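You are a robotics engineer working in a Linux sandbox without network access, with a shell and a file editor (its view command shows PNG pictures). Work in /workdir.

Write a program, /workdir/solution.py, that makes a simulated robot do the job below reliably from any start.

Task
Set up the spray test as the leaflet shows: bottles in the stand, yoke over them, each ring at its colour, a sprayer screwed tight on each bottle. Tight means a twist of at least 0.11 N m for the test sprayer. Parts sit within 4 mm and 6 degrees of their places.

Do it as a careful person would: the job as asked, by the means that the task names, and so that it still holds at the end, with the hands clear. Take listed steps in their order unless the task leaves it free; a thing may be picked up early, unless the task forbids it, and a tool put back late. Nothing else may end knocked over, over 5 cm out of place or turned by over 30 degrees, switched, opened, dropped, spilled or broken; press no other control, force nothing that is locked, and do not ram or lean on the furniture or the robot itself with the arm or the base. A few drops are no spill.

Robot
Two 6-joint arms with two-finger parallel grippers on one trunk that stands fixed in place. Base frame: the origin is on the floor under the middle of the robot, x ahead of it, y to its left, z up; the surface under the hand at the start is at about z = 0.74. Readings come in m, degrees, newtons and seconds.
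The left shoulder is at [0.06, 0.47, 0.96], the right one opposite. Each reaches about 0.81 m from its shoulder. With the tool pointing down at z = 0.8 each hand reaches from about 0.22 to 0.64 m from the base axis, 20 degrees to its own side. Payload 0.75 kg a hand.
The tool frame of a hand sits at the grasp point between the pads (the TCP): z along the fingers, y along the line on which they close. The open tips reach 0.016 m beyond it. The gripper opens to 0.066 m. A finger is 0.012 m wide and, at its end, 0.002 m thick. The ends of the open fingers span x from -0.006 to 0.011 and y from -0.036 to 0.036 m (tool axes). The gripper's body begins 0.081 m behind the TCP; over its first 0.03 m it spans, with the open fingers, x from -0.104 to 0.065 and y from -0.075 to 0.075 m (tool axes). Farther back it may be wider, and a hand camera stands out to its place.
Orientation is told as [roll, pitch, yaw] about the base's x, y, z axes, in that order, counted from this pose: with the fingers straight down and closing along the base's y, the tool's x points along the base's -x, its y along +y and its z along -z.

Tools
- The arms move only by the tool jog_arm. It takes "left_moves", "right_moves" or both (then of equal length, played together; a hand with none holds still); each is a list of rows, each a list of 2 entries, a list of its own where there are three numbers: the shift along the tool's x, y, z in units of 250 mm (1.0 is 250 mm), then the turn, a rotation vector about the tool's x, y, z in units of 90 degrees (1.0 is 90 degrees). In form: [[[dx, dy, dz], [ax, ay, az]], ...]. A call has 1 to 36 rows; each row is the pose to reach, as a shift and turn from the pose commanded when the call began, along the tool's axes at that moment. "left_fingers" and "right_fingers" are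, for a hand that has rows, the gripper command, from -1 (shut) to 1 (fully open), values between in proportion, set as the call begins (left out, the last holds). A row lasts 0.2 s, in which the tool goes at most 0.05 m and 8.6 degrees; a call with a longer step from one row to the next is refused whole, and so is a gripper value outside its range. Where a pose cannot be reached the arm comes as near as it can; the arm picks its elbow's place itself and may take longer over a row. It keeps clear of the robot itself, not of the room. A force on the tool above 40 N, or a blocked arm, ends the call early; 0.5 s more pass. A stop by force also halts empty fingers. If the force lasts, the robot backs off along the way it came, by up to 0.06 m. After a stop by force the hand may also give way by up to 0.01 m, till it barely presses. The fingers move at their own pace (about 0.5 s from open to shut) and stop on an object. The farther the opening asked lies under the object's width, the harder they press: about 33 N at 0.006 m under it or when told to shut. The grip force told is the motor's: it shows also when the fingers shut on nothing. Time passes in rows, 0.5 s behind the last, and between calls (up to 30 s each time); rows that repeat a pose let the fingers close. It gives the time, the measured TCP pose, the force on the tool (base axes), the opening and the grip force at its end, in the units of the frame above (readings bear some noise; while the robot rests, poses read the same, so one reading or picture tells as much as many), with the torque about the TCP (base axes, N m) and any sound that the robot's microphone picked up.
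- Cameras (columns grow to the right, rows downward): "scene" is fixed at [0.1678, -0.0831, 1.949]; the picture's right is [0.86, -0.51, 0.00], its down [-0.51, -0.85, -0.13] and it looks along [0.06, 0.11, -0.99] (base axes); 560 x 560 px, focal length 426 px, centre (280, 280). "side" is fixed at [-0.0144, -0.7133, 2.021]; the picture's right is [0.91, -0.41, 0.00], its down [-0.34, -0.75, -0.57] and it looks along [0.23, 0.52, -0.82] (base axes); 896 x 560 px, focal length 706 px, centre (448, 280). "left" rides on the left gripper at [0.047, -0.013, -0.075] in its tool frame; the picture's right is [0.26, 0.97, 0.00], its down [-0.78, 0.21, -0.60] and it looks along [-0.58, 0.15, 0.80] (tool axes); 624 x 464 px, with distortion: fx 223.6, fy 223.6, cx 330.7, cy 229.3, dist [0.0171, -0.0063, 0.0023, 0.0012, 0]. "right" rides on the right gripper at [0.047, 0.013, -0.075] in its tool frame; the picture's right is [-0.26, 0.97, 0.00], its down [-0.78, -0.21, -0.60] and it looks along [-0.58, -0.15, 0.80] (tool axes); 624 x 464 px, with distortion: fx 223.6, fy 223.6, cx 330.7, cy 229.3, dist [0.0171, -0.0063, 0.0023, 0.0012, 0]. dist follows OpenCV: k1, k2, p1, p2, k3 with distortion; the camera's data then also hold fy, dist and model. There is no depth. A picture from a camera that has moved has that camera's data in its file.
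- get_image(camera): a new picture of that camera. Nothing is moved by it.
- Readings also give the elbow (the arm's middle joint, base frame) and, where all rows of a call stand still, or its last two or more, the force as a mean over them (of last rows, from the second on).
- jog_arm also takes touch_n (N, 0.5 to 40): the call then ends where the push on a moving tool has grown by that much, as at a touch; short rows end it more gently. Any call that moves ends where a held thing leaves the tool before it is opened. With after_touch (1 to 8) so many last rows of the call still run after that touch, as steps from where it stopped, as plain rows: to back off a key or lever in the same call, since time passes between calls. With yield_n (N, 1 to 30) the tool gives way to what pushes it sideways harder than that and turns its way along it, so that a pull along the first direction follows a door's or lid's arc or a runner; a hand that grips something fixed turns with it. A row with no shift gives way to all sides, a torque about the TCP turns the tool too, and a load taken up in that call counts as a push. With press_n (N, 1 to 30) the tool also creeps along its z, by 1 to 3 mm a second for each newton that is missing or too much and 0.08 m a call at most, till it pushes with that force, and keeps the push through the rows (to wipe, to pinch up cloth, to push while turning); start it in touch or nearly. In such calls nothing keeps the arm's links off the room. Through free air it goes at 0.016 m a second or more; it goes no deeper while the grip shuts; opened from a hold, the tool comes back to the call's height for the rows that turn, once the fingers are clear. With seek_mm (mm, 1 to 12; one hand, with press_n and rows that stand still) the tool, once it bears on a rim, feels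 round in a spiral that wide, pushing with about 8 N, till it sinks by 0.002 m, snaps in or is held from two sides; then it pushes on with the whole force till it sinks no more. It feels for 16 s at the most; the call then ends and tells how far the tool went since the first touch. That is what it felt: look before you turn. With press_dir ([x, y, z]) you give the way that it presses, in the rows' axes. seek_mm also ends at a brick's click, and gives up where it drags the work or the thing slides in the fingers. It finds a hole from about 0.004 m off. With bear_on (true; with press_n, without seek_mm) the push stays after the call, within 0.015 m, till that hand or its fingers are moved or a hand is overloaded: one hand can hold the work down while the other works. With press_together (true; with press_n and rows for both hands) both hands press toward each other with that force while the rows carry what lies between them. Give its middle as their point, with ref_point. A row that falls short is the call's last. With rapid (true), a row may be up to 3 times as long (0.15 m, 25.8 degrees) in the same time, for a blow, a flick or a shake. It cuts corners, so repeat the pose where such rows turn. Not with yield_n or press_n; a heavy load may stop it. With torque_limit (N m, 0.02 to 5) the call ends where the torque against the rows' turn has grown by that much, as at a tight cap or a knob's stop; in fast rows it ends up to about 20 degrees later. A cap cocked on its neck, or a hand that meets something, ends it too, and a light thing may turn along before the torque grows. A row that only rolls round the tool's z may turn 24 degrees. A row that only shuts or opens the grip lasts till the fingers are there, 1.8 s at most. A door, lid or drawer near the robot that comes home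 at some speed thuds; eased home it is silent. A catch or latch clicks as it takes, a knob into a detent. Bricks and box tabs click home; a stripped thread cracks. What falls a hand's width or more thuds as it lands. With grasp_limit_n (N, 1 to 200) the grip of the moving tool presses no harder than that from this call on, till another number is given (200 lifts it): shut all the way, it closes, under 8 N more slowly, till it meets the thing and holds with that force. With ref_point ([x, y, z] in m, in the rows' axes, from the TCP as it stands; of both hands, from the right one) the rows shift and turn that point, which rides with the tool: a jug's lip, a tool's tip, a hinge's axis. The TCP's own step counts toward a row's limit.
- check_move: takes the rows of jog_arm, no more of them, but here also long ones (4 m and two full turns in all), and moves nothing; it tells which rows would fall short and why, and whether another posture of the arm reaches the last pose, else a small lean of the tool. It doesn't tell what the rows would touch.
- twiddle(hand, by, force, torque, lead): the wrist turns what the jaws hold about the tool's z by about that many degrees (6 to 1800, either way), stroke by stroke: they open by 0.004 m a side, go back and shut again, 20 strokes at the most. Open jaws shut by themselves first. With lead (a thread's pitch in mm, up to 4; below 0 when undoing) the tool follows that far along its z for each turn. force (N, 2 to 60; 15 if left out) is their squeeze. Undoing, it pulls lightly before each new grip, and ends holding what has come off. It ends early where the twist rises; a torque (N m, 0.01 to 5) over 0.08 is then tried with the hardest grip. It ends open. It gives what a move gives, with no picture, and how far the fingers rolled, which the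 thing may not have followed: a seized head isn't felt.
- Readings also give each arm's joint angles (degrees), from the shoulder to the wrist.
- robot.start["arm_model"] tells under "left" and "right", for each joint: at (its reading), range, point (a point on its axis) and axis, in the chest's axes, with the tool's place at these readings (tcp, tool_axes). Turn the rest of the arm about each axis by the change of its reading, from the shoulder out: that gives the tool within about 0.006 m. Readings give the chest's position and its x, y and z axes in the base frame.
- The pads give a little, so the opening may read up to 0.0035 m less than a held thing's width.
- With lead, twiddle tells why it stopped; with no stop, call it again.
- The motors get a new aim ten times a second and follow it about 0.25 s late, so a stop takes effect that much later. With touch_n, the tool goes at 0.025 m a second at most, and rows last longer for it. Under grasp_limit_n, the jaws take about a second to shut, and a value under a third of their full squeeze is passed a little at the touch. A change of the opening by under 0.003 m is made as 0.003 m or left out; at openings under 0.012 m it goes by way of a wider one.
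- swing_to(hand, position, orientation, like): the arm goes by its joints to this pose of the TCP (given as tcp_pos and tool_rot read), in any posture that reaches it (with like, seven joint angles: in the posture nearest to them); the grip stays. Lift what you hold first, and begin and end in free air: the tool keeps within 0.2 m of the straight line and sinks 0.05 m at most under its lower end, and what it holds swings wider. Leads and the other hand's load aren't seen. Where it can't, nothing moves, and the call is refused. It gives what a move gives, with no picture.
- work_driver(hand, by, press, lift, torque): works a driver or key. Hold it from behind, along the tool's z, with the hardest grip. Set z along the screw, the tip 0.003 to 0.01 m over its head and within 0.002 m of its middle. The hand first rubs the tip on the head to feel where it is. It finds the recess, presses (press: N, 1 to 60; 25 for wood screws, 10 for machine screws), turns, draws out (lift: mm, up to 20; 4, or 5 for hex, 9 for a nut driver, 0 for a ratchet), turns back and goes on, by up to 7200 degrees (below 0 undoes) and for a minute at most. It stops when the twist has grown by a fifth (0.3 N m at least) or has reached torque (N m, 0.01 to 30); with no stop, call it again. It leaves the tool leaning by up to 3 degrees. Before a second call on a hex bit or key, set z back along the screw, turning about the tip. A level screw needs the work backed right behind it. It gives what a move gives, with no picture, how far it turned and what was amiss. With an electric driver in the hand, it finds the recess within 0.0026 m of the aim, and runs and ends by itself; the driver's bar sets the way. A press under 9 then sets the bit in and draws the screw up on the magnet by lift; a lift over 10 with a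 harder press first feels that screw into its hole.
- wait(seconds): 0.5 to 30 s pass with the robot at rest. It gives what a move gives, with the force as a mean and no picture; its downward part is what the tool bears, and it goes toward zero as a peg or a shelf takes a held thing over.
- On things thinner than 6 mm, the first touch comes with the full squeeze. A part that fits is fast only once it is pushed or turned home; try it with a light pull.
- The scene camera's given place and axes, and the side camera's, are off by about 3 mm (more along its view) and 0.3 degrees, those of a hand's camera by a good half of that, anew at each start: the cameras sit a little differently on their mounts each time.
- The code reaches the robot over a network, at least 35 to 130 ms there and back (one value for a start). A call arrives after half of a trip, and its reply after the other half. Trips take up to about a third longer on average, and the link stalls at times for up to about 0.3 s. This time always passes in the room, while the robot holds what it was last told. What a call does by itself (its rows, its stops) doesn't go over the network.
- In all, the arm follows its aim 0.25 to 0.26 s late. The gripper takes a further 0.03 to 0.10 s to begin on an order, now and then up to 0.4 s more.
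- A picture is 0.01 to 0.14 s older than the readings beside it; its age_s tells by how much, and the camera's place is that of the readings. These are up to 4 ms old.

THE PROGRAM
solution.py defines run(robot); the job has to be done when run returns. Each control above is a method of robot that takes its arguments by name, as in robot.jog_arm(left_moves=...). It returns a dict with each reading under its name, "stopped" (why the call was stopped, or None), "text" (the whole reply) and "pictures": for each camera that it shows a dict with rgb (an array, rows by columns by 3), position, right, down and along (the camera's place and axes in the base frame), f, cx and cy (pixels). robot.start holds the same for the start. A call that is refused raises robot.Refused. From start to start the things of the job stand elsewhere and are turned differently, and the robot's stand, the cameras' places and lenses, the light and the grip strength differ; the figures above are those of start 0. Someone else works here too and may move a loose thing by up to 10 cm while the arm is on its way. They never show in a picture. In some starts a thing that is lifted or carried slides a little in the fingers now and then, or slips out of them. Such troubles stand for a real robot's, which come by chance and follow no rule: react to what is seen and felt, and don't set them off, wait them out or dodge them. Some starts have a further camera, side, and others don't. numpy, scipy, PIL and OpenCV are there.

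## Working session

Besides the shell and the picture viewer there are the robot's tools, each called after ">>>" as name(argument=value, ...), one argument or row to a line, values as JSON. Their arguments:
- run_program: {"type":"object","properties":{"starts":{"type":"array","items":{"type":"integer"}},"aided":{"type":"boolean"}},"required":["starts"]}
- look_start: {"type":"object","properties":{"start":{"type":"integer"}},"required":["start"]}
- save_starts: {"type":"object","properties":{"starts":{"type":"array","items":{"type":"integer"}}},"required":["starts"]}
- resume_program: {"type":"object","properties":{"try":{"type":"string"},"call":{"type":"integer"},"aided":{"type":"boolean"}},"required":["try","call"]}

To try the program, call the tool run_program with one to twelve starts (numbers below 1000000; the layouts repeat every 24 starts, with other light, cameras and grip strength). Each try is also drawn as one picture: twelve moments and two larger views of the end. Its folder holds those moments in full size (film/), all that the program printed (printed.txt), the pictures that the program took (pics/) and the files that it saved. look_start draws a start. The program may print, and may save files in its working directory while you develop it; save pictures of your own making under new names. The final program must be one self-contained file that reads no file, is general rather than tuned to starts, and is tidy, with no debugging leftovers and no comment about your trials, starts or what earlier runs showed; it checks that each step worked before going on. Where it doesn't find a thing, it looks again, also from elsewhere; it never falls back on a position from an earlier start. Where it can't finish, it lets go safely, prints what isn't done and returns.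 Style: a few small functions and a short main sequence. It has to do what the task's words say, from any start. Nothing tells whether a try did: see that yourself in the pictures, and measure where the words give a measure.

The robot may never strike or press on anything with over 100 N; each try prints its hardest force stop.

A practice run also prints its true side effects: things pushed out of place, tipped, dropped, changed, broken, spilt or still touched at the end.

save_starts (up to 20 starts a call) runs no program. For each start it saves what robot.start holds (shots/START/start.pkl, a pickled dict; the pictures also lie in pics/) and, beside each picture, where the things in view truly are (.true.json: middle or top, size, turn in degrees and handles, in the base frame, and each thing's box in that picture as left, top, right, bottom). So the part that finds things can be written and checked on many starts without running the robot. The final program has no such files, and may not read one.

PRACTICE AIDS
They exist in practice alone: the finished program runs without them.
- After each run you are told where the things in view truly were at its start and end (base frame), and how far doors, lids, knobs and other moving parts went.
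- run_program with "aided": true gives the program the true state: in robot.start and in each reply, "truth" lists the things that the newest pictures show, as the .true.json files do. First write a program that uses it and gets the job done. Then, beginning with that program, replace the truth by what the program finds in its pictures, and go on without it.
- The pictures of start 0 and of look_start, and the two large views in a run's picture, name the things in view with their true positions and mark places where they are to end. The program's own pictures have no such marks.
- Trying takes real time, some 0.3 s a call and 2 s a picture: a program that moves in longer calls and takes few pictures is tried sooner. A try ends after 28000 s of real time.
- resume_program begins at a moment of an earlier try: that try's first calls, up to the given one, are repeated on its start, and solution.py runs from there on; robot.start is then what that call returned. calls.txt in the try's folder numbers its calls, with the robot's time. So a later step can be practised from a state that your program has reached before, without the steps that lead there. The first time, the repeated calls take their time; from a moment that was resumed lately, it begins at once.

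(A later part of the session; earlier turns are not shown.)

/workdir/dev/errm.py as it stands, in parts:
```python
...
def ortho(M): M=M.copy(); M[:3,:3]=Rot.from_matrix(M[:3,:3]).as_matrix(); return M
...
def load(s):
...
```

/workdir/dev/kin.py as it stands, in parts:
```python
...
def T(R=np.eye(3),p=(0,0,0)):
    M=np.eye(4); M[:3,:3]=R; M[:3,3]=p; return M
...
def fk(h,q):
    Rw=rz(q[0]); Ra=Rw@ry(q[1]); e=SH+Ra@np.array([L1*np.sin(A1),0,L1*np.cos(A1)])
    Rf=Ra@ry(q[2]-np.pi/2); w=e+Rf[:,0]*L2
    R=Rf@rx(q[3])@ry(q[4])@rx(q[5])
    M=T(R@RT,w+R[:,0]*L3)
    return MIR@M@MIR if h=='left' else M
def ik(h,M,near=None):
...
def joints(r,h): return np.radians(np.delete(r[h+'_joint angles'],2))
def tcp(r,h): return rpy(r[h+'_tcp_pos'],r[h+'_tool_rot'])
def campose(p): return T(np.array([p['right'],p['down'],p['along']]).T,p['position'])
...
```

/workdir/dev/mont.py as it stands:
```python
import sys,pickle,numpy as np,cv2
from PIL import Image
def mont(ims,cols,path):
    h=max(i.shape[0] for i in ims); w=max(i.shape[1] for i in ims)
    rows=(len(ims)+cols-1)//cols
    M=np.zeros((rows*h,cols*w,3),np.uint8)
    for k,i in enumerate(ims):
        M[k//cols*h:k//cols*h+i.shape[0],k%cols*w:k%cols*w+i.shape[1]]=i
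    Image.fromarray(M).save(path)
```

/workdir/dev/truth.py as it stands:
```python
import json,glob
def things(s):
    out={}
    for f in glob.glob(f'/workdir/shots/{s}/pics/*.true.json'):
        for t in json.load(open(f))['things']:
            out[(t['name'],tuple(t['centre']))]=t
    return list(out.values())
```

View /workdir/start0/pics/000_side.png

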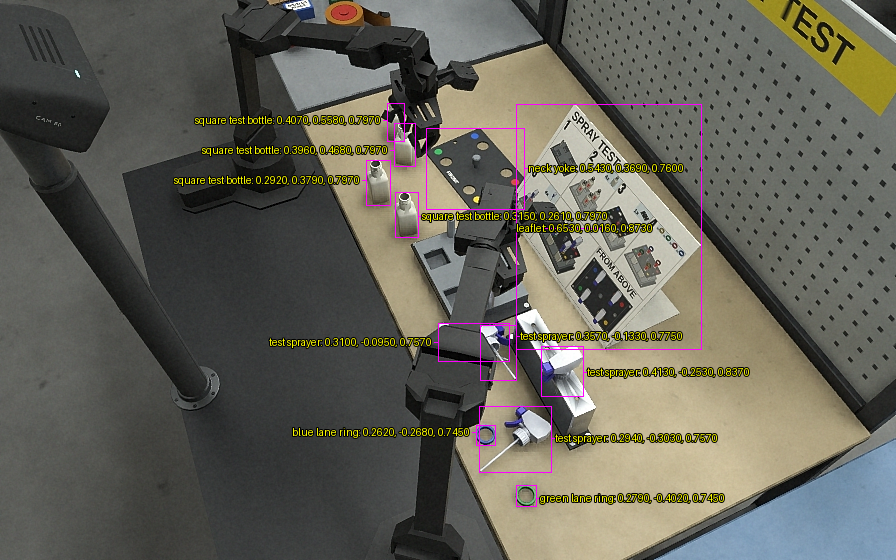

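```bash
cd /workdir/dev; cat > /tmp/a.py <<'E'
import sys; sys.path.insert(0,'/workdir/dev')
from mont import *
from truth import *
ims=[]
for s in range(12):
    L=pickle.load(open(f'/workdir/runs/005_start{s}/log.pkl','rb'))
    p=L[2]['p'] if isinstance(L[2],dict) and 'p' in L[2] else L[2]
    if s==0: print(type(L[2]), p.keys() if hasattr(p,'keys') else '')
    from geo import ortho
    try:
        q=p if 'rgb' in p else p['pictures']['scene']
    except Exception as e: print(e); break
    ims.append(ortho(q,0.76,0.15,0.80,-0.65,0.70,0.002))
mont(ims,3,'/workdir/tmp/a.png')
for t in things(9): print(t['name'],t['centre'],t.get('size'),t.get('yaw_deg',t.get('yaw')),t.get('tilt_deg',t.get('tilt')))
print(things(9)[0])
E
python /tmp/a.py; cat cal9.py; cat errm.py
```

```text
<class 'dict'> dict_keys(['stopped', 'text', 'taken', 'truth', 'pictures'])
neck yoke [0.445, 0.327, 0.76] [0.224, 0.164, 0.04] -96.0 0
square test bottle [0.355, 0.538, 0.797] [0.044, 0.044, 0.114] -4.0 0
blue lane ring [0.262, -0.277, 0.745] [0.037, 0.037, 0.01] -71.0 0
square test bottle [0.257, 0.374, 0.797] [0.044, 0.044, 0.114] 176.0 0
red lane ring [0.256, -0.108, 0.745] [0.037, 0.037, 0.01] -117.0 0
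square test bottle [0.298, 0.303, 0.797] [0.044, 0.044, 0.114] -94.0 0
green lane ring [0.313, -0.422, 0.745] [0.037, 0.037, 0.01] -84.0 0
square test bottle [0.261, 0.228, 0.797] [0.044, 0.044, 0.114] 180.0 0
yellow lane ring [0.335, -0.247, 0.745] [0.037, 0.037, 0.01] -62.0 0
test sprayer [0.413, -0.138, 0.765] [0.032, 0.076, 0.16] -161.0 98
test sprayer [0.512, -0.255, 0.754] [0.032, 0.076, 0.16] 0.0 83
test sprayer [0.413, -0.303, 0.837] [0.032, 0.076, 0.16] -90.0 0
test sprayer [0.43, -0.395, 0.771] [0.032, 0.076, 0.16] 11.0 103
{'name': 'neck yoke', 'centre': [0.445, 0.327, 0.76], 'size': [0.224, 0.164, 0.04], 'yaw': -96.0, 'tilt': 0, 'foot_top_z': [0.74, 0.78], 'box': [366, 159, 503, 238]}
from errm2 import *
import errm2
for s in (9,33,57,81):
    D=load(s); r,E=fit(D,'B',show=False); x=r.x; n=6; m=18
    cal={}
    for h,y in(('left',x[7:7+m]),('right',x[7+m:])):
        c=SH*[1,-1 if h=='left' else 1,1]; B=Rot.from_rotvec(y[n+9:n+12]).as_matrix()
        cal[h]=dict(dq=y[:6],B=T(B,c-B@c+y[n+6:n+9]),cam=T(Rot.from_rotvec(y[n+3:n+6]).as_matrix(),y[n:n+3])@CAM[h])
    G=Rot.from_rotvec(x[3:6]).as_matrix()
    views=[(d['h'],d['e']['p'],T(G@d['P'][:3,:3],G@(d['P'][:3,3]-[.4,0,1])*(1+x[6])+[.4,0,1]+x[:3])) for d in D]
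    X=pickle.load(open(f'../runs/006_start{s}/sfm.pkl','rb'))['X']; X=(X-[.4,0,1])@G.T*(1+x[6])+[.4,0,1]+x[:3]
    pickle.dump(dict(cal=cal,views=views,X=X),open(f'../tmp/cal{s}.pkl','wb'))
import sys,pickle
from kin import *
from scipy.optimize import least_squares
np.set_printoptions(precision=2,suppress=True,linewidth=170)
def ortho(M): M=M.copy(); M[:3,:3]=Rot.from_matrix(M[:3,:3]).as_matrix(); return M
CAM={'right':ortho(np.array([[-0.2560,-0.7753,-0.5774,0.0472],[0.9667,-0.2053,-0.1529,0.0124],[0,-0.5973,0.8020,-0.0757],[0,0,0,1]])),
     'left':ortho(np.array([[0.2560,-0.7753,-0.5774,0.0472],[0.9667,0.2053,0.1529,-0.0124],[0,-0.5973,0.8020,-0.0757],[0,0,0,1]]))}
def load(s):
    path=f'../runs/006_start{s}'
    Lg=pickle.load(open(path+'/log.pkl','rb')); S=pickle.load(open(path+'/sfm.pkl','rb'))
    out=[];k=0;hist={'left':[],'right':[]}
    for e in Lg:
        if e['kind']!='pic': hist[e['h']].append(joints(e['r'],e['h'])); continue
        h=e['c']
        if h in hist and S['inl'][k]>120:
            M=campose(e['p']); M=ortho(M)@inv(CAM[h]); q=ik(h,M,joints(e['r'],h))
            if q is None: q=joints(e['r'],h)
            out.append(dict(h=h,q=q,M=M,P=S['P'][k],dq=hist[h][-1]-hist[h][-2],e=e,qc=ik(h,e['C'][h],q)))
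        k+=1
    return out
if __name__=='__main__':
  for s in (9,33,57,81):
    D=load(s)
    for h in('left','right'):
        E=np.array([np.r_[diff(d['M'],d['P']@inv(CAM[h]))[0]*1000,diff(d['M'],d['P']@inv(CAM[h]))[1]] for d in D if d['h']==h])
        Et=np.array([np.r_[diff(np.eye(4),inv(d['M'])@d['P']@inv(CAM[h]))[0]*1000,diff(np.eye(4),inv(d['M'])@d['P']@inv(CAM[h]))[1]] for d in D if d['h']==h])
        Q=[ik(h,d['P']@inv(CAM[h]),d['q']) for d in D if d['h']==h]
        Q=np.degrees([a-d['q'] for a,d in zip(Q,[d for d in D if d['h']==h]) if a is not None])
        print(s,h,'base',E.mean(0),E.std(0),'\n     tool',Et.mean(0),Et.std(0),'\n     joints',Q.mean(0),Q.std(0))
```

View /workdir/tmp/a.png

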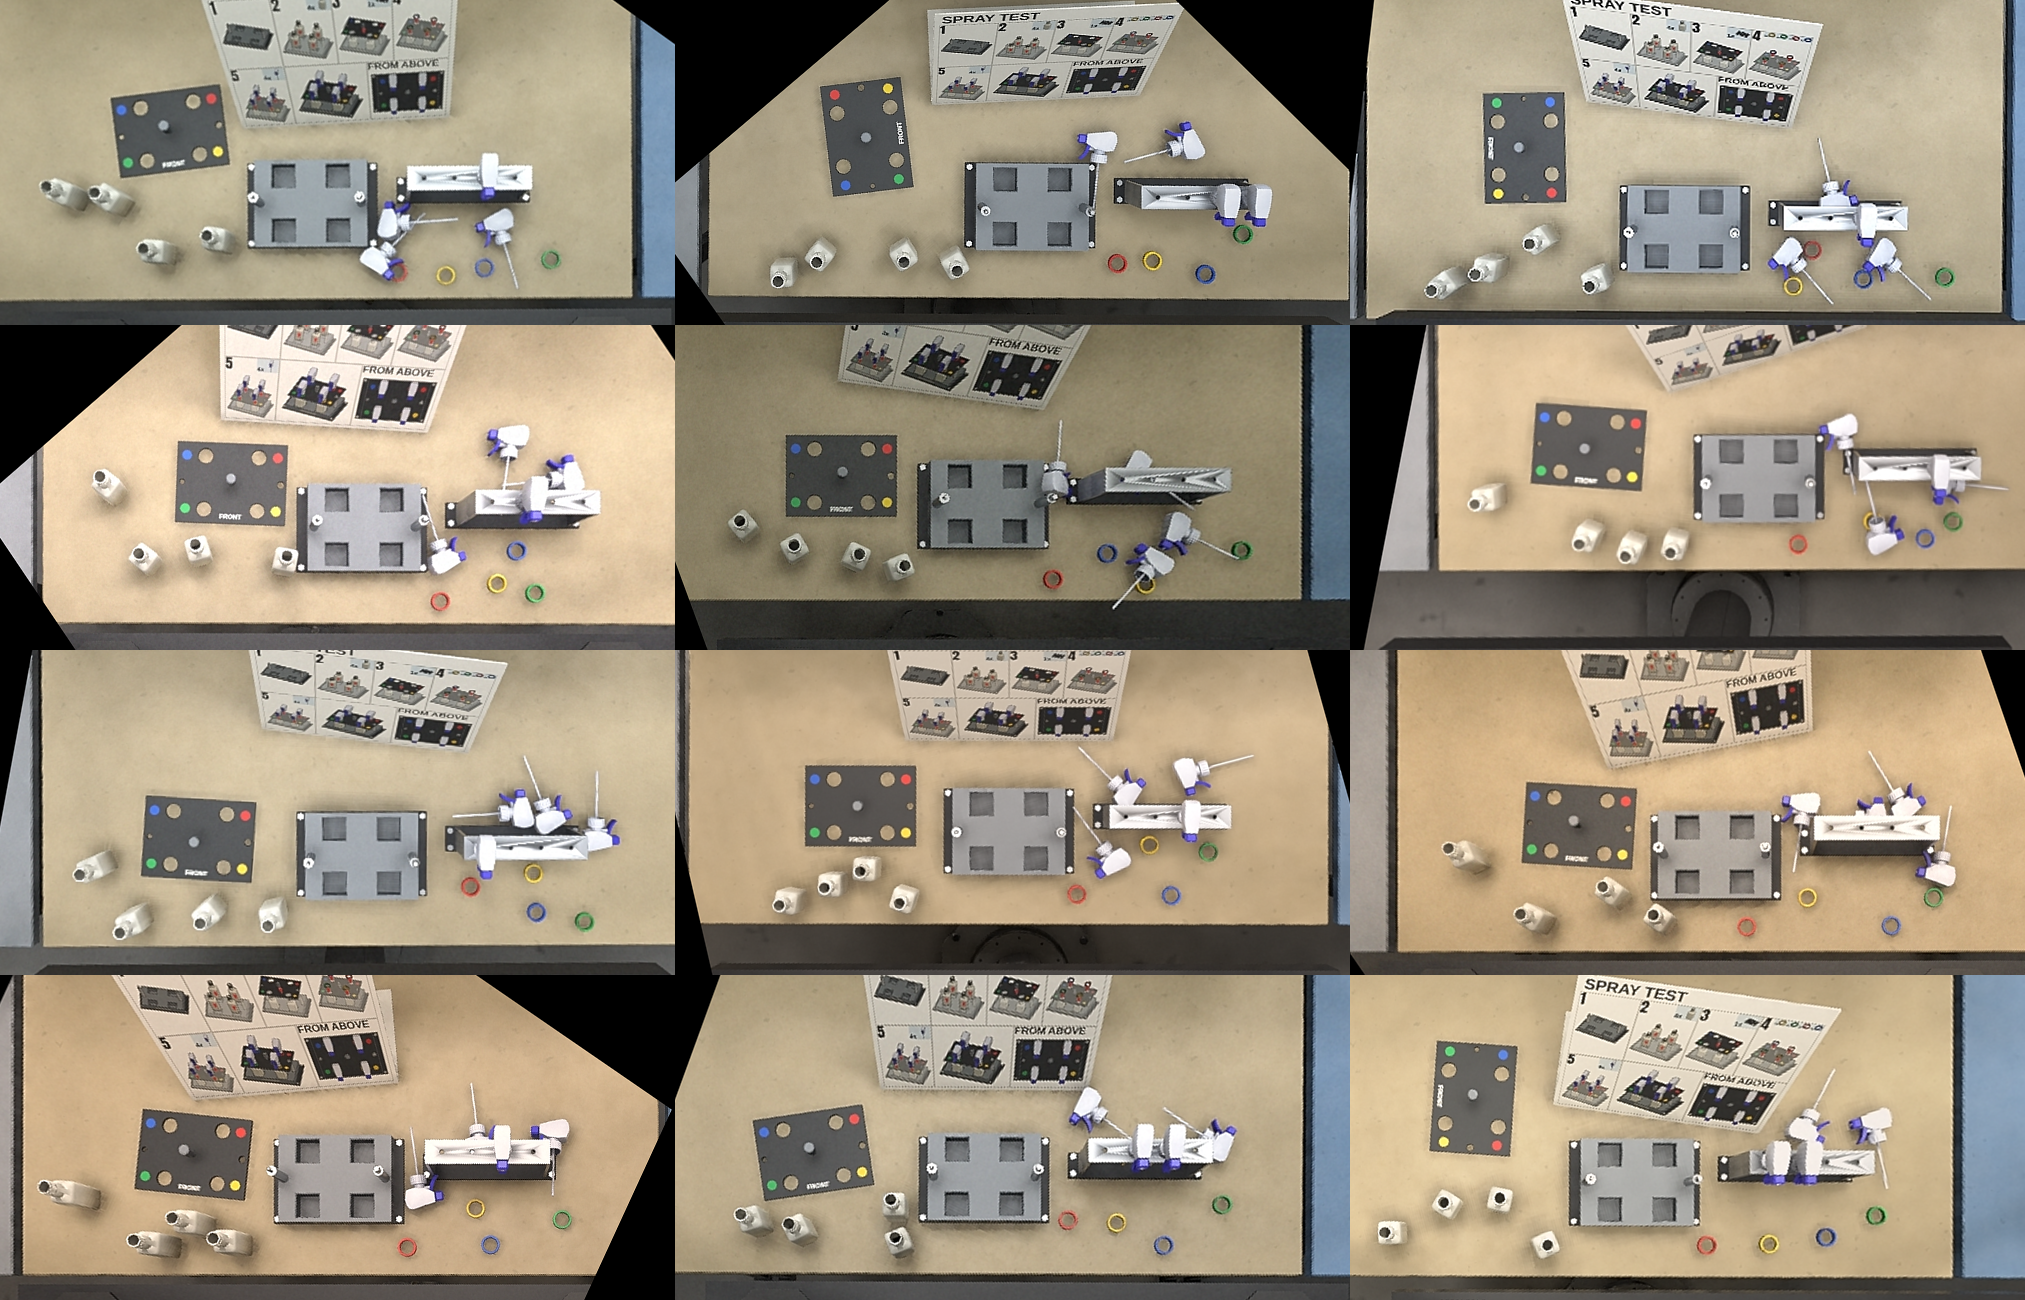

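```bash
cd /workdir/dev; cat > /tmp/a.py <<'E'
import sys; sys.path.insert(0,'/workdir/dev')
from kin import *
import pickle
np.set_printoptions(precision=2,suppress=True,linewidth=170)
L=pickle.load(open('/workdir/runs/007_start10/log.pkl','rb'))
q0=None
for k,e in enumerate(L[:88]):
    if e['h']!='right': continue
    r=e['r']; q=ik('right',tcp(r,'right'),joints(r,'right')); c=ik('right',e['C'],q)
    if k==3: q0=c
    if q0 is None: continue
    if 20<k<55 and k%2: continue
    print(k,e['kind'][:4],'%.1f'%r['clock'],np.degrees(c-q0),np.degrees(q-q0),np.array(r['right_ft_force']))
print(L[5]['r']['text'])
E
python /tmp/a.py
```

```text
3 jog 6.1 [0. 0. 0. 0. 0. 0.] [-0.19  0.12  1.25 -0.25 -0.08  0.37] [-3.6 -3.  -0.5]
4 wait 7.2 [0. 0. 0. 0. 0. 0.] [-0.2   0.42  1.04 -0.2  -0.39  0.3 ] [-3.4 -3.5 -0.5]
5 wait 9.8 [0. 0. 0. 0. 0. 0.] [-0.18  0.67  0.58 -0.05 -0.18 -0.02] [-3.7 -4.1 -0.7]
6 wait 18.4 [0. 0. 0. 0. 0. 0.] [-0.12  0.87  0.22 -0.1  -0.11  0.05] [-1.9 -2.5  0. ]
7 jog 19.2 [0.1  0.25 0.15 0.15 0.15 0.15] [-0.02  0.89  0.23 -0.01 -0.19  0.11] [0.5 0.  0.9]
8 jog 20.0 [0.2 0.5 0.3 0.3 0.3 0.3] [0.01 1.   0.23 0.17 0.26 0.16] [ 0.  -0.7  0.2]
9 jog 20.8 [0.3  0.75 0.45 0.45 0.45 0.45] [0.08 1.24 0.23 0.37 0.69 0.23] [-2.8 -1.9  0.3]
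10 jog 21.6 [0.4 1.  0.6 0.6 0.6 0.6] [0.34 1.25 0.5  0.4  0.57 0.48] [-0.7  0.7  1.7]
11 jog 22.5 [0.5  1.25 0.75 0.75 0.75 0.75] [0.4  1.56 0.76 0.61 0.64 0.59] [-1.2  0.3  1. ]
12 jog 23.3 [0.6 1.5 0.9 0.9 0.9 0.9] [0.45 1.82 0.77 0.63 0.78 0.67] [ 0.7 -0.1  0.5]
13 jog 24.1 [0.7  1.75 1.05 1.05 1.05 1.05] [0.5  1.9  1.3  0.96 0.78 0.73] [0.3 0.4 1.2]
14 jog 25.1 [0.8 2.  1.2 1.2 1.2 1.2] [0.61 2.19 1.34 1.22 0.95 0.98] [0.3 0.5 1.4]
15 jog 26.0 [0.9  2.25 1.35 1.35 1.35 1.35] [0.76 2.4  1.48 1.24 1.   1.14] [0.2 0.6 1.1]
16 jog 26.8 [1.  2.5 1.5 1.5 1.5 1.5] [0.93 2.84 1.38 1.29 1.47 1.28] [0.3 0.7 0.9]
17 jog 27.6 [1.1  2.75 1.65 1.65 1.65 1.65] [0.96 3.16 1.7  1.47 1.92 1.34] [-2.2 -2.8  0.4]
18 jog 28.4 [1.2 3.  1.8 1.8 1.8 1.8] [1.07 3.12 2.17 1.62 1.54 1.34] [0.4 0.7 1.6]
19 jog 29.4 [1.1  2.75 1.65 1.65 1.65 1.65] [1.07 3.16 2.13 1.53 1.66 1.49] [-1.7 -1.7  0.1]
20 jog 30.2 [1.  2.5 1.5 1.5 1.5 1.5] [1.08 3.12 2.22 1.57 1.37 1.54] [-0.7 -0.3  0.2]
22 jog 31.9 [0.8 2.  1.2 1.2 1.2 1.2] [0.97 3.16 1.69 1.16 1.38 1.47] [-0.4 -0.3 -0.2]
24 jog 33.5 [0.6 1.5 0.9 0.9 0.9 0.9] [0.63 3.22 1.08 0.98 1.41 1.19] [-1.5 -1.8 -1.4]
26 jog 35.2 [0.4 1.  0.6 0.6 0.6 0.6] [0.64 3.16 0.94 0.59 1.05 0.87] [ 0.5  0.  -1.4]
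28 jog 36.8 [0.2 0.5 0.3 0.3 0.3 0.3] [0.33 3.05 0.96 0.45 0.6  0.53] [ 1.  2. -1.]
30 jog 38.4 [0. 0. 0. 0. 0. 0.] [0.18 2.71 0.73 0.07 0.3  0.26] [-0.2  0.4 -2.1]
32 jog 40.0 [-0.2 -0.5 -0.3 -0.3 -0.3 -0.3] [-0.14  2.35  0.37 -0.22  0.01 -0.12] [-0.7 -0.4 -2.1]
34 jog 41.6 [-0.4 -1.  -0.6 -0.6 -0.6 -0.6] [-0.3   1.64  0.13 -0.62 -0.26 -0.21] [ 0.1  0.5 -2.3]
36 jog 43.2 [-0.6 -1.5 -0.9 -0.9 -0.9 -0.9] [-0.33  1.22 -0.27 -1.01 -0.53 -0.57] [-0.1  0.2 -1.2]
38 jog 44.8 [-0.8 -2.  -1.2 -1.2 -1.2 -1.2] [-0.52  0.72 -0.39 -1.42 -0.92 -0.69] [ 0.   0.1 -1.6]
40 jog 46.4 [-1.  -2.5 -1.5 -1.5 -1.5 -1.5] [-0.94  0.16 -0.66 -1.52 -1.03 -1.14] [ 0.8  1.2 -1.4]
42 jog 48.1 [-1.2 -3.  -1.8 -1.8 -1.8 -1.8] [-1.11 -0.1  -1.39 -1.86 -1.07 -1.92] [ 0.6  0.9 -2.6]
44 jog 49.6 [-1.  -2.5 -1.5 -1.5 -1.5 -1.5] [-1.08 -0.11 -1.59 -1.66 -1.14 -1.8 ] [ 1.8  3.  -1.1]
46 jog 51.4 [-0.8 -2.  -1.2 -1.2 -1.2 -1.2] [-0.95 -0.23 -0.74 -1.05 -1.28 -1.41] [1.4 1.7 0.4]
48 jog 53.0 [-0.6 -1.5 -0.9 -0.9 -0.9 -0.9] [-0.9  -0.18 -0.91 -0.96 -0.71 -1.2 ] [1.6 1.8 0.9]
50 jog 54.6 [-0.4 -1.  -0.6 -0.6 -0.6 -0.6] [-0.56 -0.24 -0.59 -0.83 -0.64 -0.89] [ 1.4  1.2 -0.5]
52 jog 56.2 [-0.2 -0.5 -0.3 -0.3 -0.3 -0.3] [-0.22 -0.18 -0.29 -0.51 -0.34 -0.41] [ 0.8 -0.1  1.3]
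54 jog 57.8 [0. 0. 0. 0. 0. 0.] [-0.17  0.26  0.02 -0.15  0.45 -0.23] [-1.6 -2.2 -0.1]
55 jog 58.6 [1.2 3.  1.8 1.8 1.8 1.8] [0.82 3.02 1.59 1.62 2.01 1.36] [0.6 0.1 0.6]
56 wait 60.1 [1.2 3.  1.8 1.8 1.8 1.8] [0.85 3.13 1.76 1.76 2.1  1.36] [ 0.7 -0.2  0.2]
57 jog 61.0 [0. 0. 0. 0. 0. 0.] [-0.01  2.19  1.57  0.13  0.41  0.08] [-0.7  0.7 -1.8]
58 wait 62.5 [0. 0. 0. 0. 0. 0.] [-0.03  2.11  1.44  0.03  0.34  0.08] [ 0.7  1.3 -1.6]
59 jog 63.5 [-1.2 -3.  -1.8 -1.8 -1.8 -1.8] [-0.89 -1.1   0.26 -1.79 -1.82 -1.41] [ 1.6  0.8 -0.7]
60 wait 65.0 [-1.2 -3.  -1.8 -1.8 -1.8 -1.8] [-0.89 -1.25  0.35 -1.79 -2.16 -1.46] [ 2.2  1.4 -1.3]
61 jog 65.9 [0. 0. 0. 0. 0. 0.] [-0.01 -0.3   0.7  -0.45 -0.64 -0.22] [0.4 0.2 0.7]
62 wait 67.5 [0. 0. 0. 0. 0. 0.] [ 0.01 -0.23  0.86 -0.46 -0.55 -0.17] [0.8 1.  1.7]
63 jog 68.3 [0.4 1.  0.6 0.6 0.6 0.6] [0.33 0.71 1.4  0.18 0.17 0.5 ] [-0.3 -0.7  0.9]
64 wait 69.9 [0.4 1.  0.6 0.6 0.6 0.6] [0.36 0.9  1.33 0.19 0.46 0.57] [-1.4 -0.6  0.9]
65 jog 70.7 [0. 0. 0. 0. 0. 0.] [ 0.22  0.85  1.22  0.   -0.03  0.42] [-1.3 -2.9 -0.9]
66 wait 72.3 [0. 0. 0. 0. 0. 0.] [0.18 0.9  0.83 0.04 0.09 0.37] [-2.6 -2.1 -1. ]
67 jog 73.1 [-0.4 -1.  -0.6 -0.6 -0.6 -0.6] [-0.15  0.9  -0.15 -0.73  0.07 -0.32] [-0.3 -2.1 -1.3]
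68 wait 74.7 [-0.4 -1.  -0.6 -0.6 -0.6 -0.6] [-0.25  0.88 -0.37 -0.67  0.11 -0.45] [-0.7  0.1 -1.9]
69 jog 75.6 [0. 0. 0. 0. 0. 0.] [-0.04  0.84  0.06 -0.31  0.12  0.15] [ 0.5  0.  -0.6]
70 wait 77.2 [0. 0. 0. 0. 0. 0.] [ 0.03  0.89 -0.01 -0.38  0.36  0.27] [ 0.5 -0.1 -0.4]
71 jog 78.1 [0.8 2.  1.2 1.2 1.2 1.2] [0.47 1.92 1.19 1.05 1.24 0.93] [0.2 1.1 1.6]
72 wait 79.7 [0.8 2.  1.2 1.2 1.2 1.2] [0.53 1.92 1.49 1.12 1.12 0.96] [0.8 0.4 0.9]
73 jog 80.5 [0.9  2.25 1.35 1.35 1.35 1.35] [0.63 2.49 1.54 1.29 1.6  1.  ] [-3.  -3.2 -0.3]
74 wait 82.1 [0.9  2.25 1.35 1.35 1.35 1.35] [0.67 2.67 1.45 1.28 1.82 1.07] [-2.  -2.3  0.1]
75 jog 83.1 [1.  2.5 1.5 1.5 1.5 1.5] [0.89 2.69 1.47 1.25 1.74 1.3 ] [-0.5 -1.2  0.6]
76 wait 84.7 [1.  2.5 1.5 1.5 1.5 1.5] [0.91 2.69 1.56 1.26 1.66 1.31] [-0.7 -1.3  1.5]
77 jog 85.5 [0.2 0.5 0.3 0.3 0.3 0.3] [0.37 2.67 1.23 0.27 0.8  0.37] [-1.3  0.1 -2.3]
78 wait 87.1 [0.2 0.5 0.3 0.3 0.3 0.3] [0.3  2.73 0.89 0.21 0.91 0.33] [-0.8 -0.2 -1.5]
79 jog 87.9 [0.1  0.25 0.15 0.15 0.15 0.15] [0.11 2.65 0.71 0.24 0.87 0.11] [ 0.1 -0.4 -0.9]
80 wait 89.5 [0.1  0.25 0.15 0.15 0.15 0.15] [0.1  2.62 0.55 0.2  0.96 0.12] [ 0.5  0.1 -1.6]
81 jog 90.2 [0. 0. 0. 0. 0. 0.] [ 0.07  2.38  0.59 -0.07  0.31  0.09] [ 2.7  3.2 -0.8]
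82 wait 91.8 [0. 0. 0. 0. 0. 0.] [ 0.05  2.36  0.51 -0.1   0.32  0.07] [ 1.4  1.5 -1.3]
83 jog 94.0 [-13.37 -42.46  23.53  -6.95  31.41  19.74] [-13.03 -40.84  22.99  -6.86  31.49  19.79] [3.2 1.7 1. ]
84 jog 96.5 [-64.11 -26.2   56.86  -6.95 -18.18 -30.99] [-63.32 -26.63  56.91  -6.91 -17.89 -30.13] [ 0.1 -0.3  1.2]
85 wait 97.5 [-64.11 -26.2   56.86  -6.95 -18.18 -30.99] [-63.48 -26.55  57.08  -6.91 -18.14 -30.19] [1.1 0.4 1.7]
86 wait 100.1 [-64.11 -26.2   56.86  -6.95 -18.18 -30.99] [-63.49 -26.53  57.13  -6.95 -18.12 -30.17] [-0.2 -0.5  1.9]
87 wait 108.7 [-64.11 -26.2   56.86  -6.95 -18.18 -30.99] [-63.6  -26.43  57.28  -6.89 -18.15 -30.32] [-1.8  0.8  0.6]
clock: 9.8
left_tcp_pos: [0.3031, 0.5005, 1.0941]
left_tool_rot: [0.0, 1.1, 0.1]
left_ft_force: [2.6, 0.1, 0.5]
left_mean force: [2.29, 0.19, 0.62]
left_ft_torque: [0.0, -0.05, -0.02]
left_gripper_width: 0.0659
left_gripper_force: 0.1
left_joint angles: [-7.0, -20.5, 0.0, 104.4, -0.1, 97.2, -7.0]
left_elbow: [0.011, 0.464, 1.2619]
right_tcp_pos: [0.3998, -0.053, 0.9204]
right_tool_rot: [9.6, -9.0, 29.9]
right_ft_force: [-3.7, -4.1, -0.7]
right_mean force: [-3.28, -3.85, -0.28]
right_ft_torque: [0.09, -0.11, -0.05]
right_gripper_width: 0.0659
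right_gripper_force: 0.0
right_joint angles: [48.5, 31.2, 0.0, 72.5, 6.9, 64.9, 15.6]
right_elbow: [0.1972, -0.315, 1.1857]
chest position: [-0.0001, 0.0001, 0.96]
chest axes: [[1.0, 0.0, 0.0], [0.0, 1.0, 0.0], [0.0, 0.0, 1.0]]
```

```bash
mkdir -p /workdir/src; cd /workdir/src; cat > a_core.py <<'E'
import itertools

import cv2
import numpy as np
from scipy.spatial import ConvexHull
from scipy.spatial.transform import Rotation

cv2.setNumThreads(1)
rad, deg, norm = np.radians, np.degrees, np.linalg.norm
X, Y, Z = np.eye(3)


# ---------------------------------------------------------------- poses

def pose(p=(0, 0, 0), R=np.eye(3)):
    M = np.eye(4)
    M[:3, :3], M[:3, 3] = R, p
    return M


def shift(x=0.0, y=0.0, z=0.0):
    return pose((x, y, z))


def turn(axis, angle):
    """Pose that turns by angle (rad) about the axis 0, 1 or 2."""
    M = np.eye(4)
    i, j = (axis + 1) % 3, (axis + 2) % 3
    M[i, i] = M[j, j] = np.cos(angle)
    M[j, i] = np.sin(angle)
    M[i, j] = -M[j, i]
    return M


def inv(M):
    return pose(-M[:3, :3].T @ M[:3, 3], M[:3, :3].T)


def twist(v):
    """Pose from a shift and a rotation vector."""
    return pose(v[:3], cv2.Rodrigues(np.array(v[3:6], float))[0])


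def gap(A, B):
    """Shift and rotation vector, in world axes, that take pose A to pose B."""
    return np.r_[B[:3, 3] - A[:3, 3], Rotation.from_matrix(B[:3, :3] @ A[:3, :3].T).as_rotvec()]


def nudge(M, v):
    """The pose M shifted and turned about its own origin, in world axes."""
    return pose(M[:3, 3] + v[:3], twist(v)[:3, :3] @ M[:3, :3])


def carry(M, points):
    return np.asarray(points) @ M[:3, :3].T + M[:3, 3]


def unit(v):
    return v / (norm(v, axis=-1, keepdims=True) + 1e-12)


def wrap(angle, period=2 * np.pi):
    return (angle + period / 2) % period - period / 2


def heading(M):
    return np.arctan2(M[1, 0], M[0, 0])


def lean(M):
    return np.arccos(np.clip(M[2, 2], -1, 1))


DOWN = turn(1, np.pi)


def hand_pose(p, yaw=0.0, tilt=0.0):
    """Tool pose at p: fingers down, then tipped outward by tilt, the camera on the side that faces away from yaw."""
    return pose(p) @ turn(2, yaw) @ turn(1, -tilt) @ DOWN


# ---------------------------------------------------------------- arms

SHOULDER = np.array([0.06, -0.47, 0.96])
UPPER_ARM, CROOK, FOREARM, HAND = 0.30585, rad(11.227), 0.3, 0.1997
LIMITS = rad([[-170, 170], [-100, 66], [CROOK * 57.3 + 17, 172], [-170, 170], [-100, 121], [-171, 171]])
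MIRROR = np.diag([1.0, -1, 1, 1])
AXES = (2, 1, 1, 0, 1, 0)
LINKS = (pose(SHOULDER), np.eye(4), shift(UPPER_ARM * np.sin(CROOK), 0, UPPER_ARM * np.cos(CROOK)) @ turn(1, -np.pi / 2),
         shift(FOREARM), np.eye(4), np.eye(4))
FLANGE = shift(HAND) @ turn(1, np.pi / 2)
CAMERA = pose((0.0472, 0.0124, -0.0757), Rotation.from_matrix(
    [[-0.2560, -0.7753, -0.5774], [0.9667, -0.2053, -0.1529], [0, -0.5973, 0.8020]]).as_matrix())


def chain(q):
    """Joint frames and the tool frame of the right arm; the left one is its mirror image."""
    M, frames = np.eye(4), []
    for link, axis, angle in zip(LINKS, AXES, q):
        M = M @ link @ turn(axis, angle)
        frames.append(M)
    return frames + [M @ FLANGE]


def postures(M):
    """The right arm's joint angles for a tool pose, one set for each way of the wrist."""
    R = M[:3, :3] @ FLANGE[:3, :3].T
    w = M[:3, 3] - R[:, 0] * HAND - SHOULDER
    c = (w @ w - UPPER_ARM ** 2 - FOREARM ** 2) / (2 * UPPER_ARM * FOREARM)
    if abs(c) > 1:
        return []
    bend = np.arccos(c)
    waist = np.arctan2(w[1], w[0])
    shoulder = (np.arctan2(np.hypot(w[0], w[1]), w[2]) - CROOK
                - np.arctan2(FOREARM * np.sin(bend), UPPER_ARM + FOREARM * np.cos(bend)))
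    W = (turn(2, waist) @ turn(1, shoulder + bend + CROOK - np.pi / 2))[:3, :3].T @ R
    a, b, c = np.arctan2(W[1, 0], -W[2, 0]), np.arccos(np.clip(W[0, 0], -1, 1)), np.arctan2(W[0, 1], W[0, 2])
    return [np.array([waist, shoulder, bend + CROOK, *wrist])
            for wrist in ((a, b, c), (wrap(a + np.pi), -b, wrap(c + np.pi)))]


def friction_band(q):
    """Middle and half width of the band in which joint friction leaves the reading, counted from the command."""
    frames = chain(q)
    upper, fore = np.sin(q[1] + CROOK), np.cos(q[1] + q[2] - np.pi / 2)
    along = frames[6][:3, 2]
    out = along @ frames[0][:3, 0]
    roll, pitch = (np.cross(along, -Z) @ frames[k][:3, AXES[k]] for k in (3, 4))
    rising = np.array([-0.22, -0.28 + 0.42 * upper + 0.21 * fore + 0.15 * out, -0.97 + 0.9 * fore,
                       -0.16 + 0.75 * roll, -0.21 + 0.3 * pitch, -0.33])
    falling = np.array([0.18, 1.55 + 1.74 * upper + 0.1 * fore + 0.12 * out, 0.23 + 0.63 * fore,
                        0.13 + 0.75 * roll, 0.21 + 0.3 * pitch, 0.2])
    return rad(rising + falling) / 2, rad(falling - rising) / 2
E
cat > /workdir/dev/arm1.py <<'E'
import sys,pickle; sys.path.insert(0,'/workdir/src')
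from a_core import *
np.set_printoptions(precision=2,suppress=True,linewidth=170)
LOG=[]
class Arm:
    def __init__(s,robot,side):
        s.robot,s.side=robot,side
        s.flip=MIRROR if side=='left' else np.eye(4)
        s.offsets=np.zeros(6); s.base=np.eye(4)
        s.mount=s.flip@CAMERA@(np.diag([-1.,1,1,1]) if side=='left' else np.eye(4))
        s.bias=np.zeros((2,6)); s.read(robot.start); s.aim=s.nominal(s.q); s.goal=s.q.copy()
    def nominal(s,q): return s.flip@chain(q)[6]@s.flip
    def tool(s,q=None): return s.base@s.nominal((s.q if q is None else q)+s.offsets)
    def jac(s,q):
        F=chain(q); p=F[6][:3,3]
        return np.array([np.r_[np.cross(f[:3,a],p-f[:3,3]),f[:3,a]] for f,a in zip(F,AXES)]).T
    def read(s,r):
        s.reply=r; h=s.side
        q=rad(np.delete(r[h+'_joint angles'],2))
        M=pose(r[h+'_tcp_pos'],Rotation.from_euler('xyz',r[h+'_tool_rot'],degrees=True).as_matrix())@DOWN
        w=np.array([10,10,10,1,1,1.]); J=s.jac(q)*w[:,None]; e=gap(chain(q)[6],s.flip@M@s.flip)*w
        s.q=q+np.linalg.solve(J.T@J+0.5*np.eye(6),J.T@e)
        s.width=r[h+'_gripper_width']; s.force=np.array(r[h+'_ft_force']); s.torque=np.array(r[h+'_ft_torque'])
    def solve(s,M,near=None):
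        near=s.goal if near is None else near
        Q=[q-s.offsets for q in postures(s.flip@inv(s.base)@M@s.flip)]
        Q=[q for q in Q if np.all(q>LIMITS[:,0]) and np.all(q<LIMITS[:,1])]
        return min(Q,key=lambda q:np.abs(q-near).sum()) if Q else None
    def swing(s,q):
        M=s.nominal(q)
        s.read(s.robot.swing_to(hand=s.side,position=M[:3,3].tolist(),orientation=Rotation.from_matrix((M@DOWN)[:3,:3]).as_euler('xyz',degrees=True).tolist(),like=np.insert(deg(q),2,0).tolist()))
        s.aim=M; s.goal=q.copy()
    def send(s,cmds,**kw):
        Ms=[]; last=s.aim
        for c in cmds:
            M=s.nominal(c); g=gap(last,M); n=int(max(norm(g[:3])/0.048,norm(g[3:])/rad(8.4)))+1
            Ms+=[nudge(last,g*k/n) for k in range(1,n+1)]; last=M
        for i in range(0,len(Ms),36):
            rows=[gap(np.eye(4),inv(s.aim)@M) for M in Ms[i:i+36]]
            s.read(s.robot.jog_arm(**{s.side+'_moves':[[(g[:3]/0.25).tolist(),(g[3:]/rad(90)).tolist()] for g in rows]},**kw))
            s.aim=Ms[i:i+36][-1]
            LOG.append(dict(kind='jog',h=s.side,q=s.q.copy(),c=cmds[-1].copy(),goal=s.goal.copy(),r=s.reply,kw=kw))
            if s.reply['stopped'] or 'out of reach' in s.reply['text']: print('STOP',s.reply['stopped'],[l for l in s.reply['text'].split('\n') if 'reach' in l])
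    def command(s,q,way):
        mid,half=friction_band(q)
        return q-mid+way*half-(s.bias[0]*(1+way)+s.bias[1]*(1-way))/2
    def follow(s,path,hold=1,relax=0,learn=0.7,**kw):
        cmds=[]; last=s.q; way=np.zeros(6)
        for q in path:
            way=np.clip((q-last)/rad(0.08),-1,1); last=q; cmds.append(s.command(q,way))
        s.goal=path[-1].copy()
        s.send(cmds+[cmds[-1]]*hold+[s.command(s.goal,way*0)]*relax,**kw)
        e=np.clip(s.q-s.goal,-rad(.6),rad(.6))*learn
        s.bias[0]+=e*np.maximum(way,0); s.bias[1]+=e*np.maximum(-way,0); s.way=way
    def jpath(s,q0,q1,step=0.04,ang=8):
        n=1
        while True:
            Q=[q0+(q1-q0)*k/n for k in range(n+1)]; Ms=[s.nominal(q) for q in Q]
            G=[gap(a,b) for a,b in zip(Ms,Ms[1:])]
            r=max(max(norm(g[:3])/step,norm(g[3:])/rad(ang)) for g in G)
            if r<=1: return Q[1:]
            n=max(n+1,int(n*r))
    def jmove(s,M,**kw):
        q=s.solve(M); assert q is not None,'unreachable'
        s.follow(s.jpath(s.goal,q),**kw)
    def line(s,M,step=0.02,ang=6,**kw):
        A=s.tool(s.goal); g=gap(A,M); n=int(max(norm(g[:3])/step,norm(g[3:])/rad(ang)))+1; Q=[]; q=s.goal
        for k in range(1,n+1):
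            q=s.solve(nudge(A,g*k/n),q); assert q is not None,'unreachable'; Q.append(q)
        s.follow(Q,**kw)
    def err(s):
        g=gap(s.tool(s.goal),s.tool()); return np.r_[g[:3]*1000,deg(g[3:])]
    def settle(s,tol=0.7,n=6,**kw):
        for k in range(n):
            e=s.err()
            if norm(e[:3])<tol and norm(e[3:])<tol: return k
            s.follow([s.goal],**kw)
        return n
    def grip(s,width,**kw):
        s.send([s.command(s.goal,np.zeros(6))]*3,**{s.side+'_fingers':float(np.clip(width/0.033-1,-1,1))},**kw)
    def pic(s,cam=None,tag=''):
        cam=cam or s.side
        r=s.robot.get_image(camera=cam); p=r['pictures'][cam]
        LOG.append(dict(kind='pic',c=cam,p=p,q=s.q.copy(),r=s.reply,truth=r.get('truth'),tag=tag)); return p
    def truecal(s,start):
        c=pickle.load(open('/workdir/tmp/calonly.pkl','rb'))[start][s.side]
        s.offsets,s.base,s.mount=c['dq'],c['B'],c['cam']
def save(): pickle.dump(LOG,open('log.pkl','wb'))
E
cd /workdir/dev; python - <<'E'
import pickle,sys
out={s:pickle.load(open(f'/workdir/tmp/cal{s}.pkl','rb'))['cal'] for s in (9,33,57,81)}
pickle.dump(out,open('/workdir/tmp/calonly.pkl','wb'))
from arm1 import *
import kin
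q=rad([10,20,70,30,50,40])
print(np.abs(chain(q)[6]-kin.fk('right',q)).max(), deg(postures(chain(q)[6])))
st=pickle.load(open('/workdir/shots/9/start.pkl','rb'))
class R: start=st
for h in('left','right'):
    a=Arm(R,h); p=st['pictures'][h]; print(deg(a.q), gap(a.tool()@a.mount,kin.campose(p))*1000, p['position'],p['right'])
    print(deg(out[9][h]['dq']),gap(a.mount,out[9][h]['cam'])*1000)
print(Rotation.from_matrix((hand_pose((0,0,0),0.3,0.5)@DOWN)[:3,:3]).as_euler('xyz',degrees=True), hand_pose((0,0,0),0,0.5))
E
```

```text
5.551115123125783e-17 [[  10.   20.   70.   30.   50.   40.]
 [  10.   20.   70. -150.  -50. -140.]]
[60.82 20.06 61.6   0.08 99.06 60.82] [ 0.45  0.35  0.18 -0.02  0.23 -0.26] [0.23 0.06 1.14] [-0.26  0.97  0.01]
[ 0.77 -0.35  0.34 -2.32 -1.81 -0.45] [-1.4   0.64  2.24 -1.06  0.45  0.  ]
[41.63 11.49 80.77  0.03 88.41 41.52] [ 0.3  -0.18  0.05 -0.55  0.02 -0.41] [ 0.32 -0.18  1.11] [ 0.25  0.97 -0.01]
[ 0.29  0.13  0.26 -1.7   1.1  -1.64] [ 1.18 -1.83  0.19 -0.47  0.43 -0.01]
[  0.   -28.65  17.19] [[-0.88  0.    0.48  0.  ]
 [ 0.    1.    0.    0.  ]
 [-0.48  0.   -0.88  0.  ]
 [ 0.    0.    0.    1.  ]]
```

```bash
cd /workdir; cat > solution.py <<'E'
import sys; sys.path.insert(0,'/workdir/dev')
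from arm1 import *
def run(robot):
    L,R=Arm(robot,'left'),Arm(robot,'right'); L.truecal(9); R.truecal(9)
    try:
        L.swing(L.solve(hand_pose((0.3,0.4,1.1))))
        R.swing(R.solve(hand_pose((0.3,-0.3,1.1))))
        rng=np.random.default_rng(0)
        # left camera looks along +y->-y at the right hand
        def look(a,eye,target,up=Z):
            d=unit(np.array(target)-eye); r=unit(np.cross(d,up)); C=pose(eye,np.array([r,np.cross(d,r),d]).T)@turn(0,-0.35)
            return C@inv(a.mount)
        P=np.array([0.36,-0.06,1.02])
        R.jmove(hand_pose(P,rad(60)))
        M=look(L,P+[0,0.24,0.03],P+[0,0,0.06],up=-Z)
        print(M)
        L.jmove(M)
        for w in (0.066,0.0):
            R.grip(w)
            for yaw in ((180,150,120,90,60,30,0,-30,-60,-90) if w else (-90,-45,0,45,90,180)):
                R.jmove(hand_pose(P,rad(yaw)),hold=2); L.pic(tag=('other',R.tool(),R.width))
        L.jmove(hand_pose((0.3,0.4,1.1)))
        for w in (0.066,0.055,0.044,0.033,0.022,0.011,0.0):
            R.grip(w); L.grip(w); R.pic(tag='fingers'); L.pic(tag='fingers'); print(w,R.width,L.width)
        R.jmove(hand_pose((0.3,-0.3,1.1)))
        for k in range(14):
            p=np.array([rng.uniform(.3,.45),rng.uniform(-.3,0.05),1.0]); M=hand_pose(p,rng.uniform(-1,2),rng.uniform(0,.5))
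            if R.solve(M) is None or R.solve(shift(z=.06)@M) is None: continue
            kw=dict(hold=1,relax=0) if k%2 else dict(hold=2,relax=1)
            R.jmove(shift(z=.06)@M); print(k,kw,'arrive',R.err())
            for z in (0.03,0.01,0):
                R.line(shift(z=z)@M,**kw); print('   z',z,R.err())
            for i in range(4):
                R.follow([R.goal],**kw); print('   again',R.err(),R.way)
            R.read(robot.wait(seconds=2)); print('   wait',R.err())
    finally: save()
E
```

```text
(no output)
```

>>> run_program(
  starts=[9],
)

```text
start 9: the program ran to its end; ended at 222 s after 158 calls; force stops 0; side effects: none; picture: runs/008_start9/film.png
truly, at the start (base frame, m): neck yoke middle [0.445, 0.327, 0.76], turned -96.0 degrees; square test bottle middle [0.355, 0.538, 0.797], turned -4.0 degrees; blue lane ring middle [0.262, -0.277, 0.745], turned -71.0 degrees; square test bottle middle [0.257, 0.374, 0.797], turned 176.0 degrees; red lane ring middle [0.256, -0.108, 0.745], turned -117.0 degrees; square test bottle middle [0.298, 0.303, 0.797], turned -94.0 degrees; green lane ring middle [0.313, -0.422, 0.745], turned -84.0 degrees; square test bottle middle [0.261, 0.228, 0.797], turned 180.0 degrees; yellow lane ring middle [0.335, -0.247, 0.745], turned -62.0 degrees; test sprayer middle [0.413, -0.138, 0.765], turned -161.0 degrees; test sprayer middle [0.512, -0.255, 0.754], turned 0.0 degrees; test sprayer middle [0.413, -0.303, 0.837], turned -90.0 degrees; test sprayer middle [0.43, -0.395, 0.771], turned 11.0 degrees
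truly, at the end (base frame, m): neck yoke middle [0.445, 0.327, 0.76], turned -96.0 degrees; square test bottle middle [0.355, 0.538, 0.797], turned -4.0 degrees; blue lane ring middle [0.262, -0.277, 0.745], turned -71.0 degrees; square test bottle middle [0.257, 0.374, 0.797], turned 176.0 degrees; red lane ring middle [0.256, -0.108, 0.745], turned -117.0 degrees; square test bottle middle [0.298, 0.303, 0.797], turned -94.0 degrees; green lane ring middle [0.313, -0.422, 0.745], turned -84.0 degrees; square test bottle middle [0.261, 0.228, 0.797], turned 180.0 degrees; yellow lane ring middle [0.335, -0.247, 0.745], turned -62.0 degrees; test sprayer middle [0.413, -0.138, 0.765], turned -161.0 degrees; test sprayer middle [0.512, -0.255, 0.754], turned 0.0 degrees; test sprayer middle [0.413, -0.303, 0.837], turned -90.0 degrees; test sprayer middle [0.43, -0.395, 0.771], turned 11.0 degrees
9  0.06  0.09 -0.09] [-0.01  0.44 -1.    1.    0.63 -0.52]
   wait [-0.2   0.32  1.1   0.08 -0.01 -0.03]
8 {'hold': 2, 'relax': 1} arrive [-0.5  -0.47  3.91  0.36 -0.17 -0.09]
   z 0.03 [ 0.68  0.71 -0.76 -0.08 -0.01 -0.26]
   z 0.01 [ 0.4  -0.2  -1.62 -0.42 -0.01 -0.02]
   z 0 [ 0.62  0.74 -0.1   0.08 -0.21  0.18]
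   again [-0.47 -0.45  0.03 -0.17  0.12 -0.15] [-0.37 -0.88  0.83  1.    1.    1.  ]
   again [-0.46 -0.46  0.44 -0.15  0.12 -0.22] [-0.27 -0.36  0.9  -0.03 -1.   -1.  ]
   again [-0.37 -0.15  0.02 -0.02  0.11 -0.2 ] [-0.24 -0.1   1.   -0.07 -1.   -1.  ]
   again [ 0.22  0.34  0.6   0.1  -0.08  0.  ] [-0.06  0.06  0.1  -0.77 -1.   -1.  ]
   wait [ 0.13  0.38  0.7   0.13 -0.14  0.02]
10 {'hold': 2, 'relax': 1} arrive [ 0.33  0.4  -0.07 -0.14 -0.32  0.08]
   z 0.03 [ 0.19 -0.24 -0.68  0.01  0.13  0.03]
   z 0.01 [-0.29  0.23 -0.43 -0.02  0.16  0.11]
   z 0 [ 0.35  0.22 -0.71 -0.12  0.06  0.07]
   again [-0.39 -0.5  -0.26  0.17 -0.12  0.09] [-0.14 -1.    1.    0.57 -0.83  0.58]
   again [ 0.02 -0.11  1.83  0.18 -0.13  0.08] [ 0.64  1.   -1.   -1.    1.    1.  ]
   again [-0.16 -0.42 -0.63 -0.08  0.04  0.09] [ 0.6   1.    0.68 -1.   -0.54  1.  ]
   again [ 0.92  1.22  2.49  0.39 -0.11 -0.2 ] [ 0.26  0.   -1.    0.22  0.33  1.  ]
   wait [ 0.84  1.12  2.4   0.39 -0.09 -0.27]
12 {'hold': 2, 'relax': 1} arrive [-1.12 -0.39 -1.27  0.07  0.13  0.12]
   z 0.03 [-0.41 -0.56  0.2   0.02 -0.08  0.1 ]
   z 0.01 [-0.13  0.86 -0.24  0.09 -0.01  0.02]
   z 0 [ 0.4   0.49 -0.33  0.05 -0.1  -0.02]
   again [-0.47 -0.8   0.51 -0.25  0.08 -0.01] [-0.17 -0.86  0.55  0.85  1.   -0.35]
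   again [ 0.01 -0.2   0.59 -0.05  0.   -0.02] [-0.28  0.13  1.    0.7  -1.   -0.55]
   again [ 0.23  0.31  0.68  0.05 -0.1  -0.02] [ 0.03  0.    1.    0.32 -1.   -0.28]
   again [-0.09 -0.41  0.49 -0.12  0.02 -0.02] [-0.26 -0.2   1.    0.85 -0.45 -0.5 ]
   wait [ 0.11 -0.12  1.18 -0.02  0.   -0.02]
13 {'hold': 1, 'relax': 0} arrive [ 0.69 -0.36 -0.04  0.07  0.02 -0.12]
   z 0.03 [-0.37  0.32 -0.87 -0.32  0.48 -0.01]
   z 0.01 [-0.49  0.42 -1.22 -0.01  0.02  0.15]
   z 0 [-0.46 -0.4   0.18 -0.09  0.29 -0.1 ]
   again [ 0.08 -0.31 -1.72 -0.03  0.07  0.03] [ 0.53 -0.94  1.   -0.66 -1.   -0.41]
   again [ 0.53  0.71  1.75  0.16 -0.32  0.04] [ 0.62 -1.   -1.   -0.17  1.    0.88]
   again [-1.48 -0.32 -0.81 -0.09  0.29  0.03] [-0.7   1.    1.    0.11  1.   -0.3 ]
   again [ 1.05  0.3   0.57  0.08 -0.38  0.07] [-0.36  0.76 -1.   -0.76 -1.    0.25]
   wait [ 1.81  0.42  1.15  0.09 -0.51  0.07]
```

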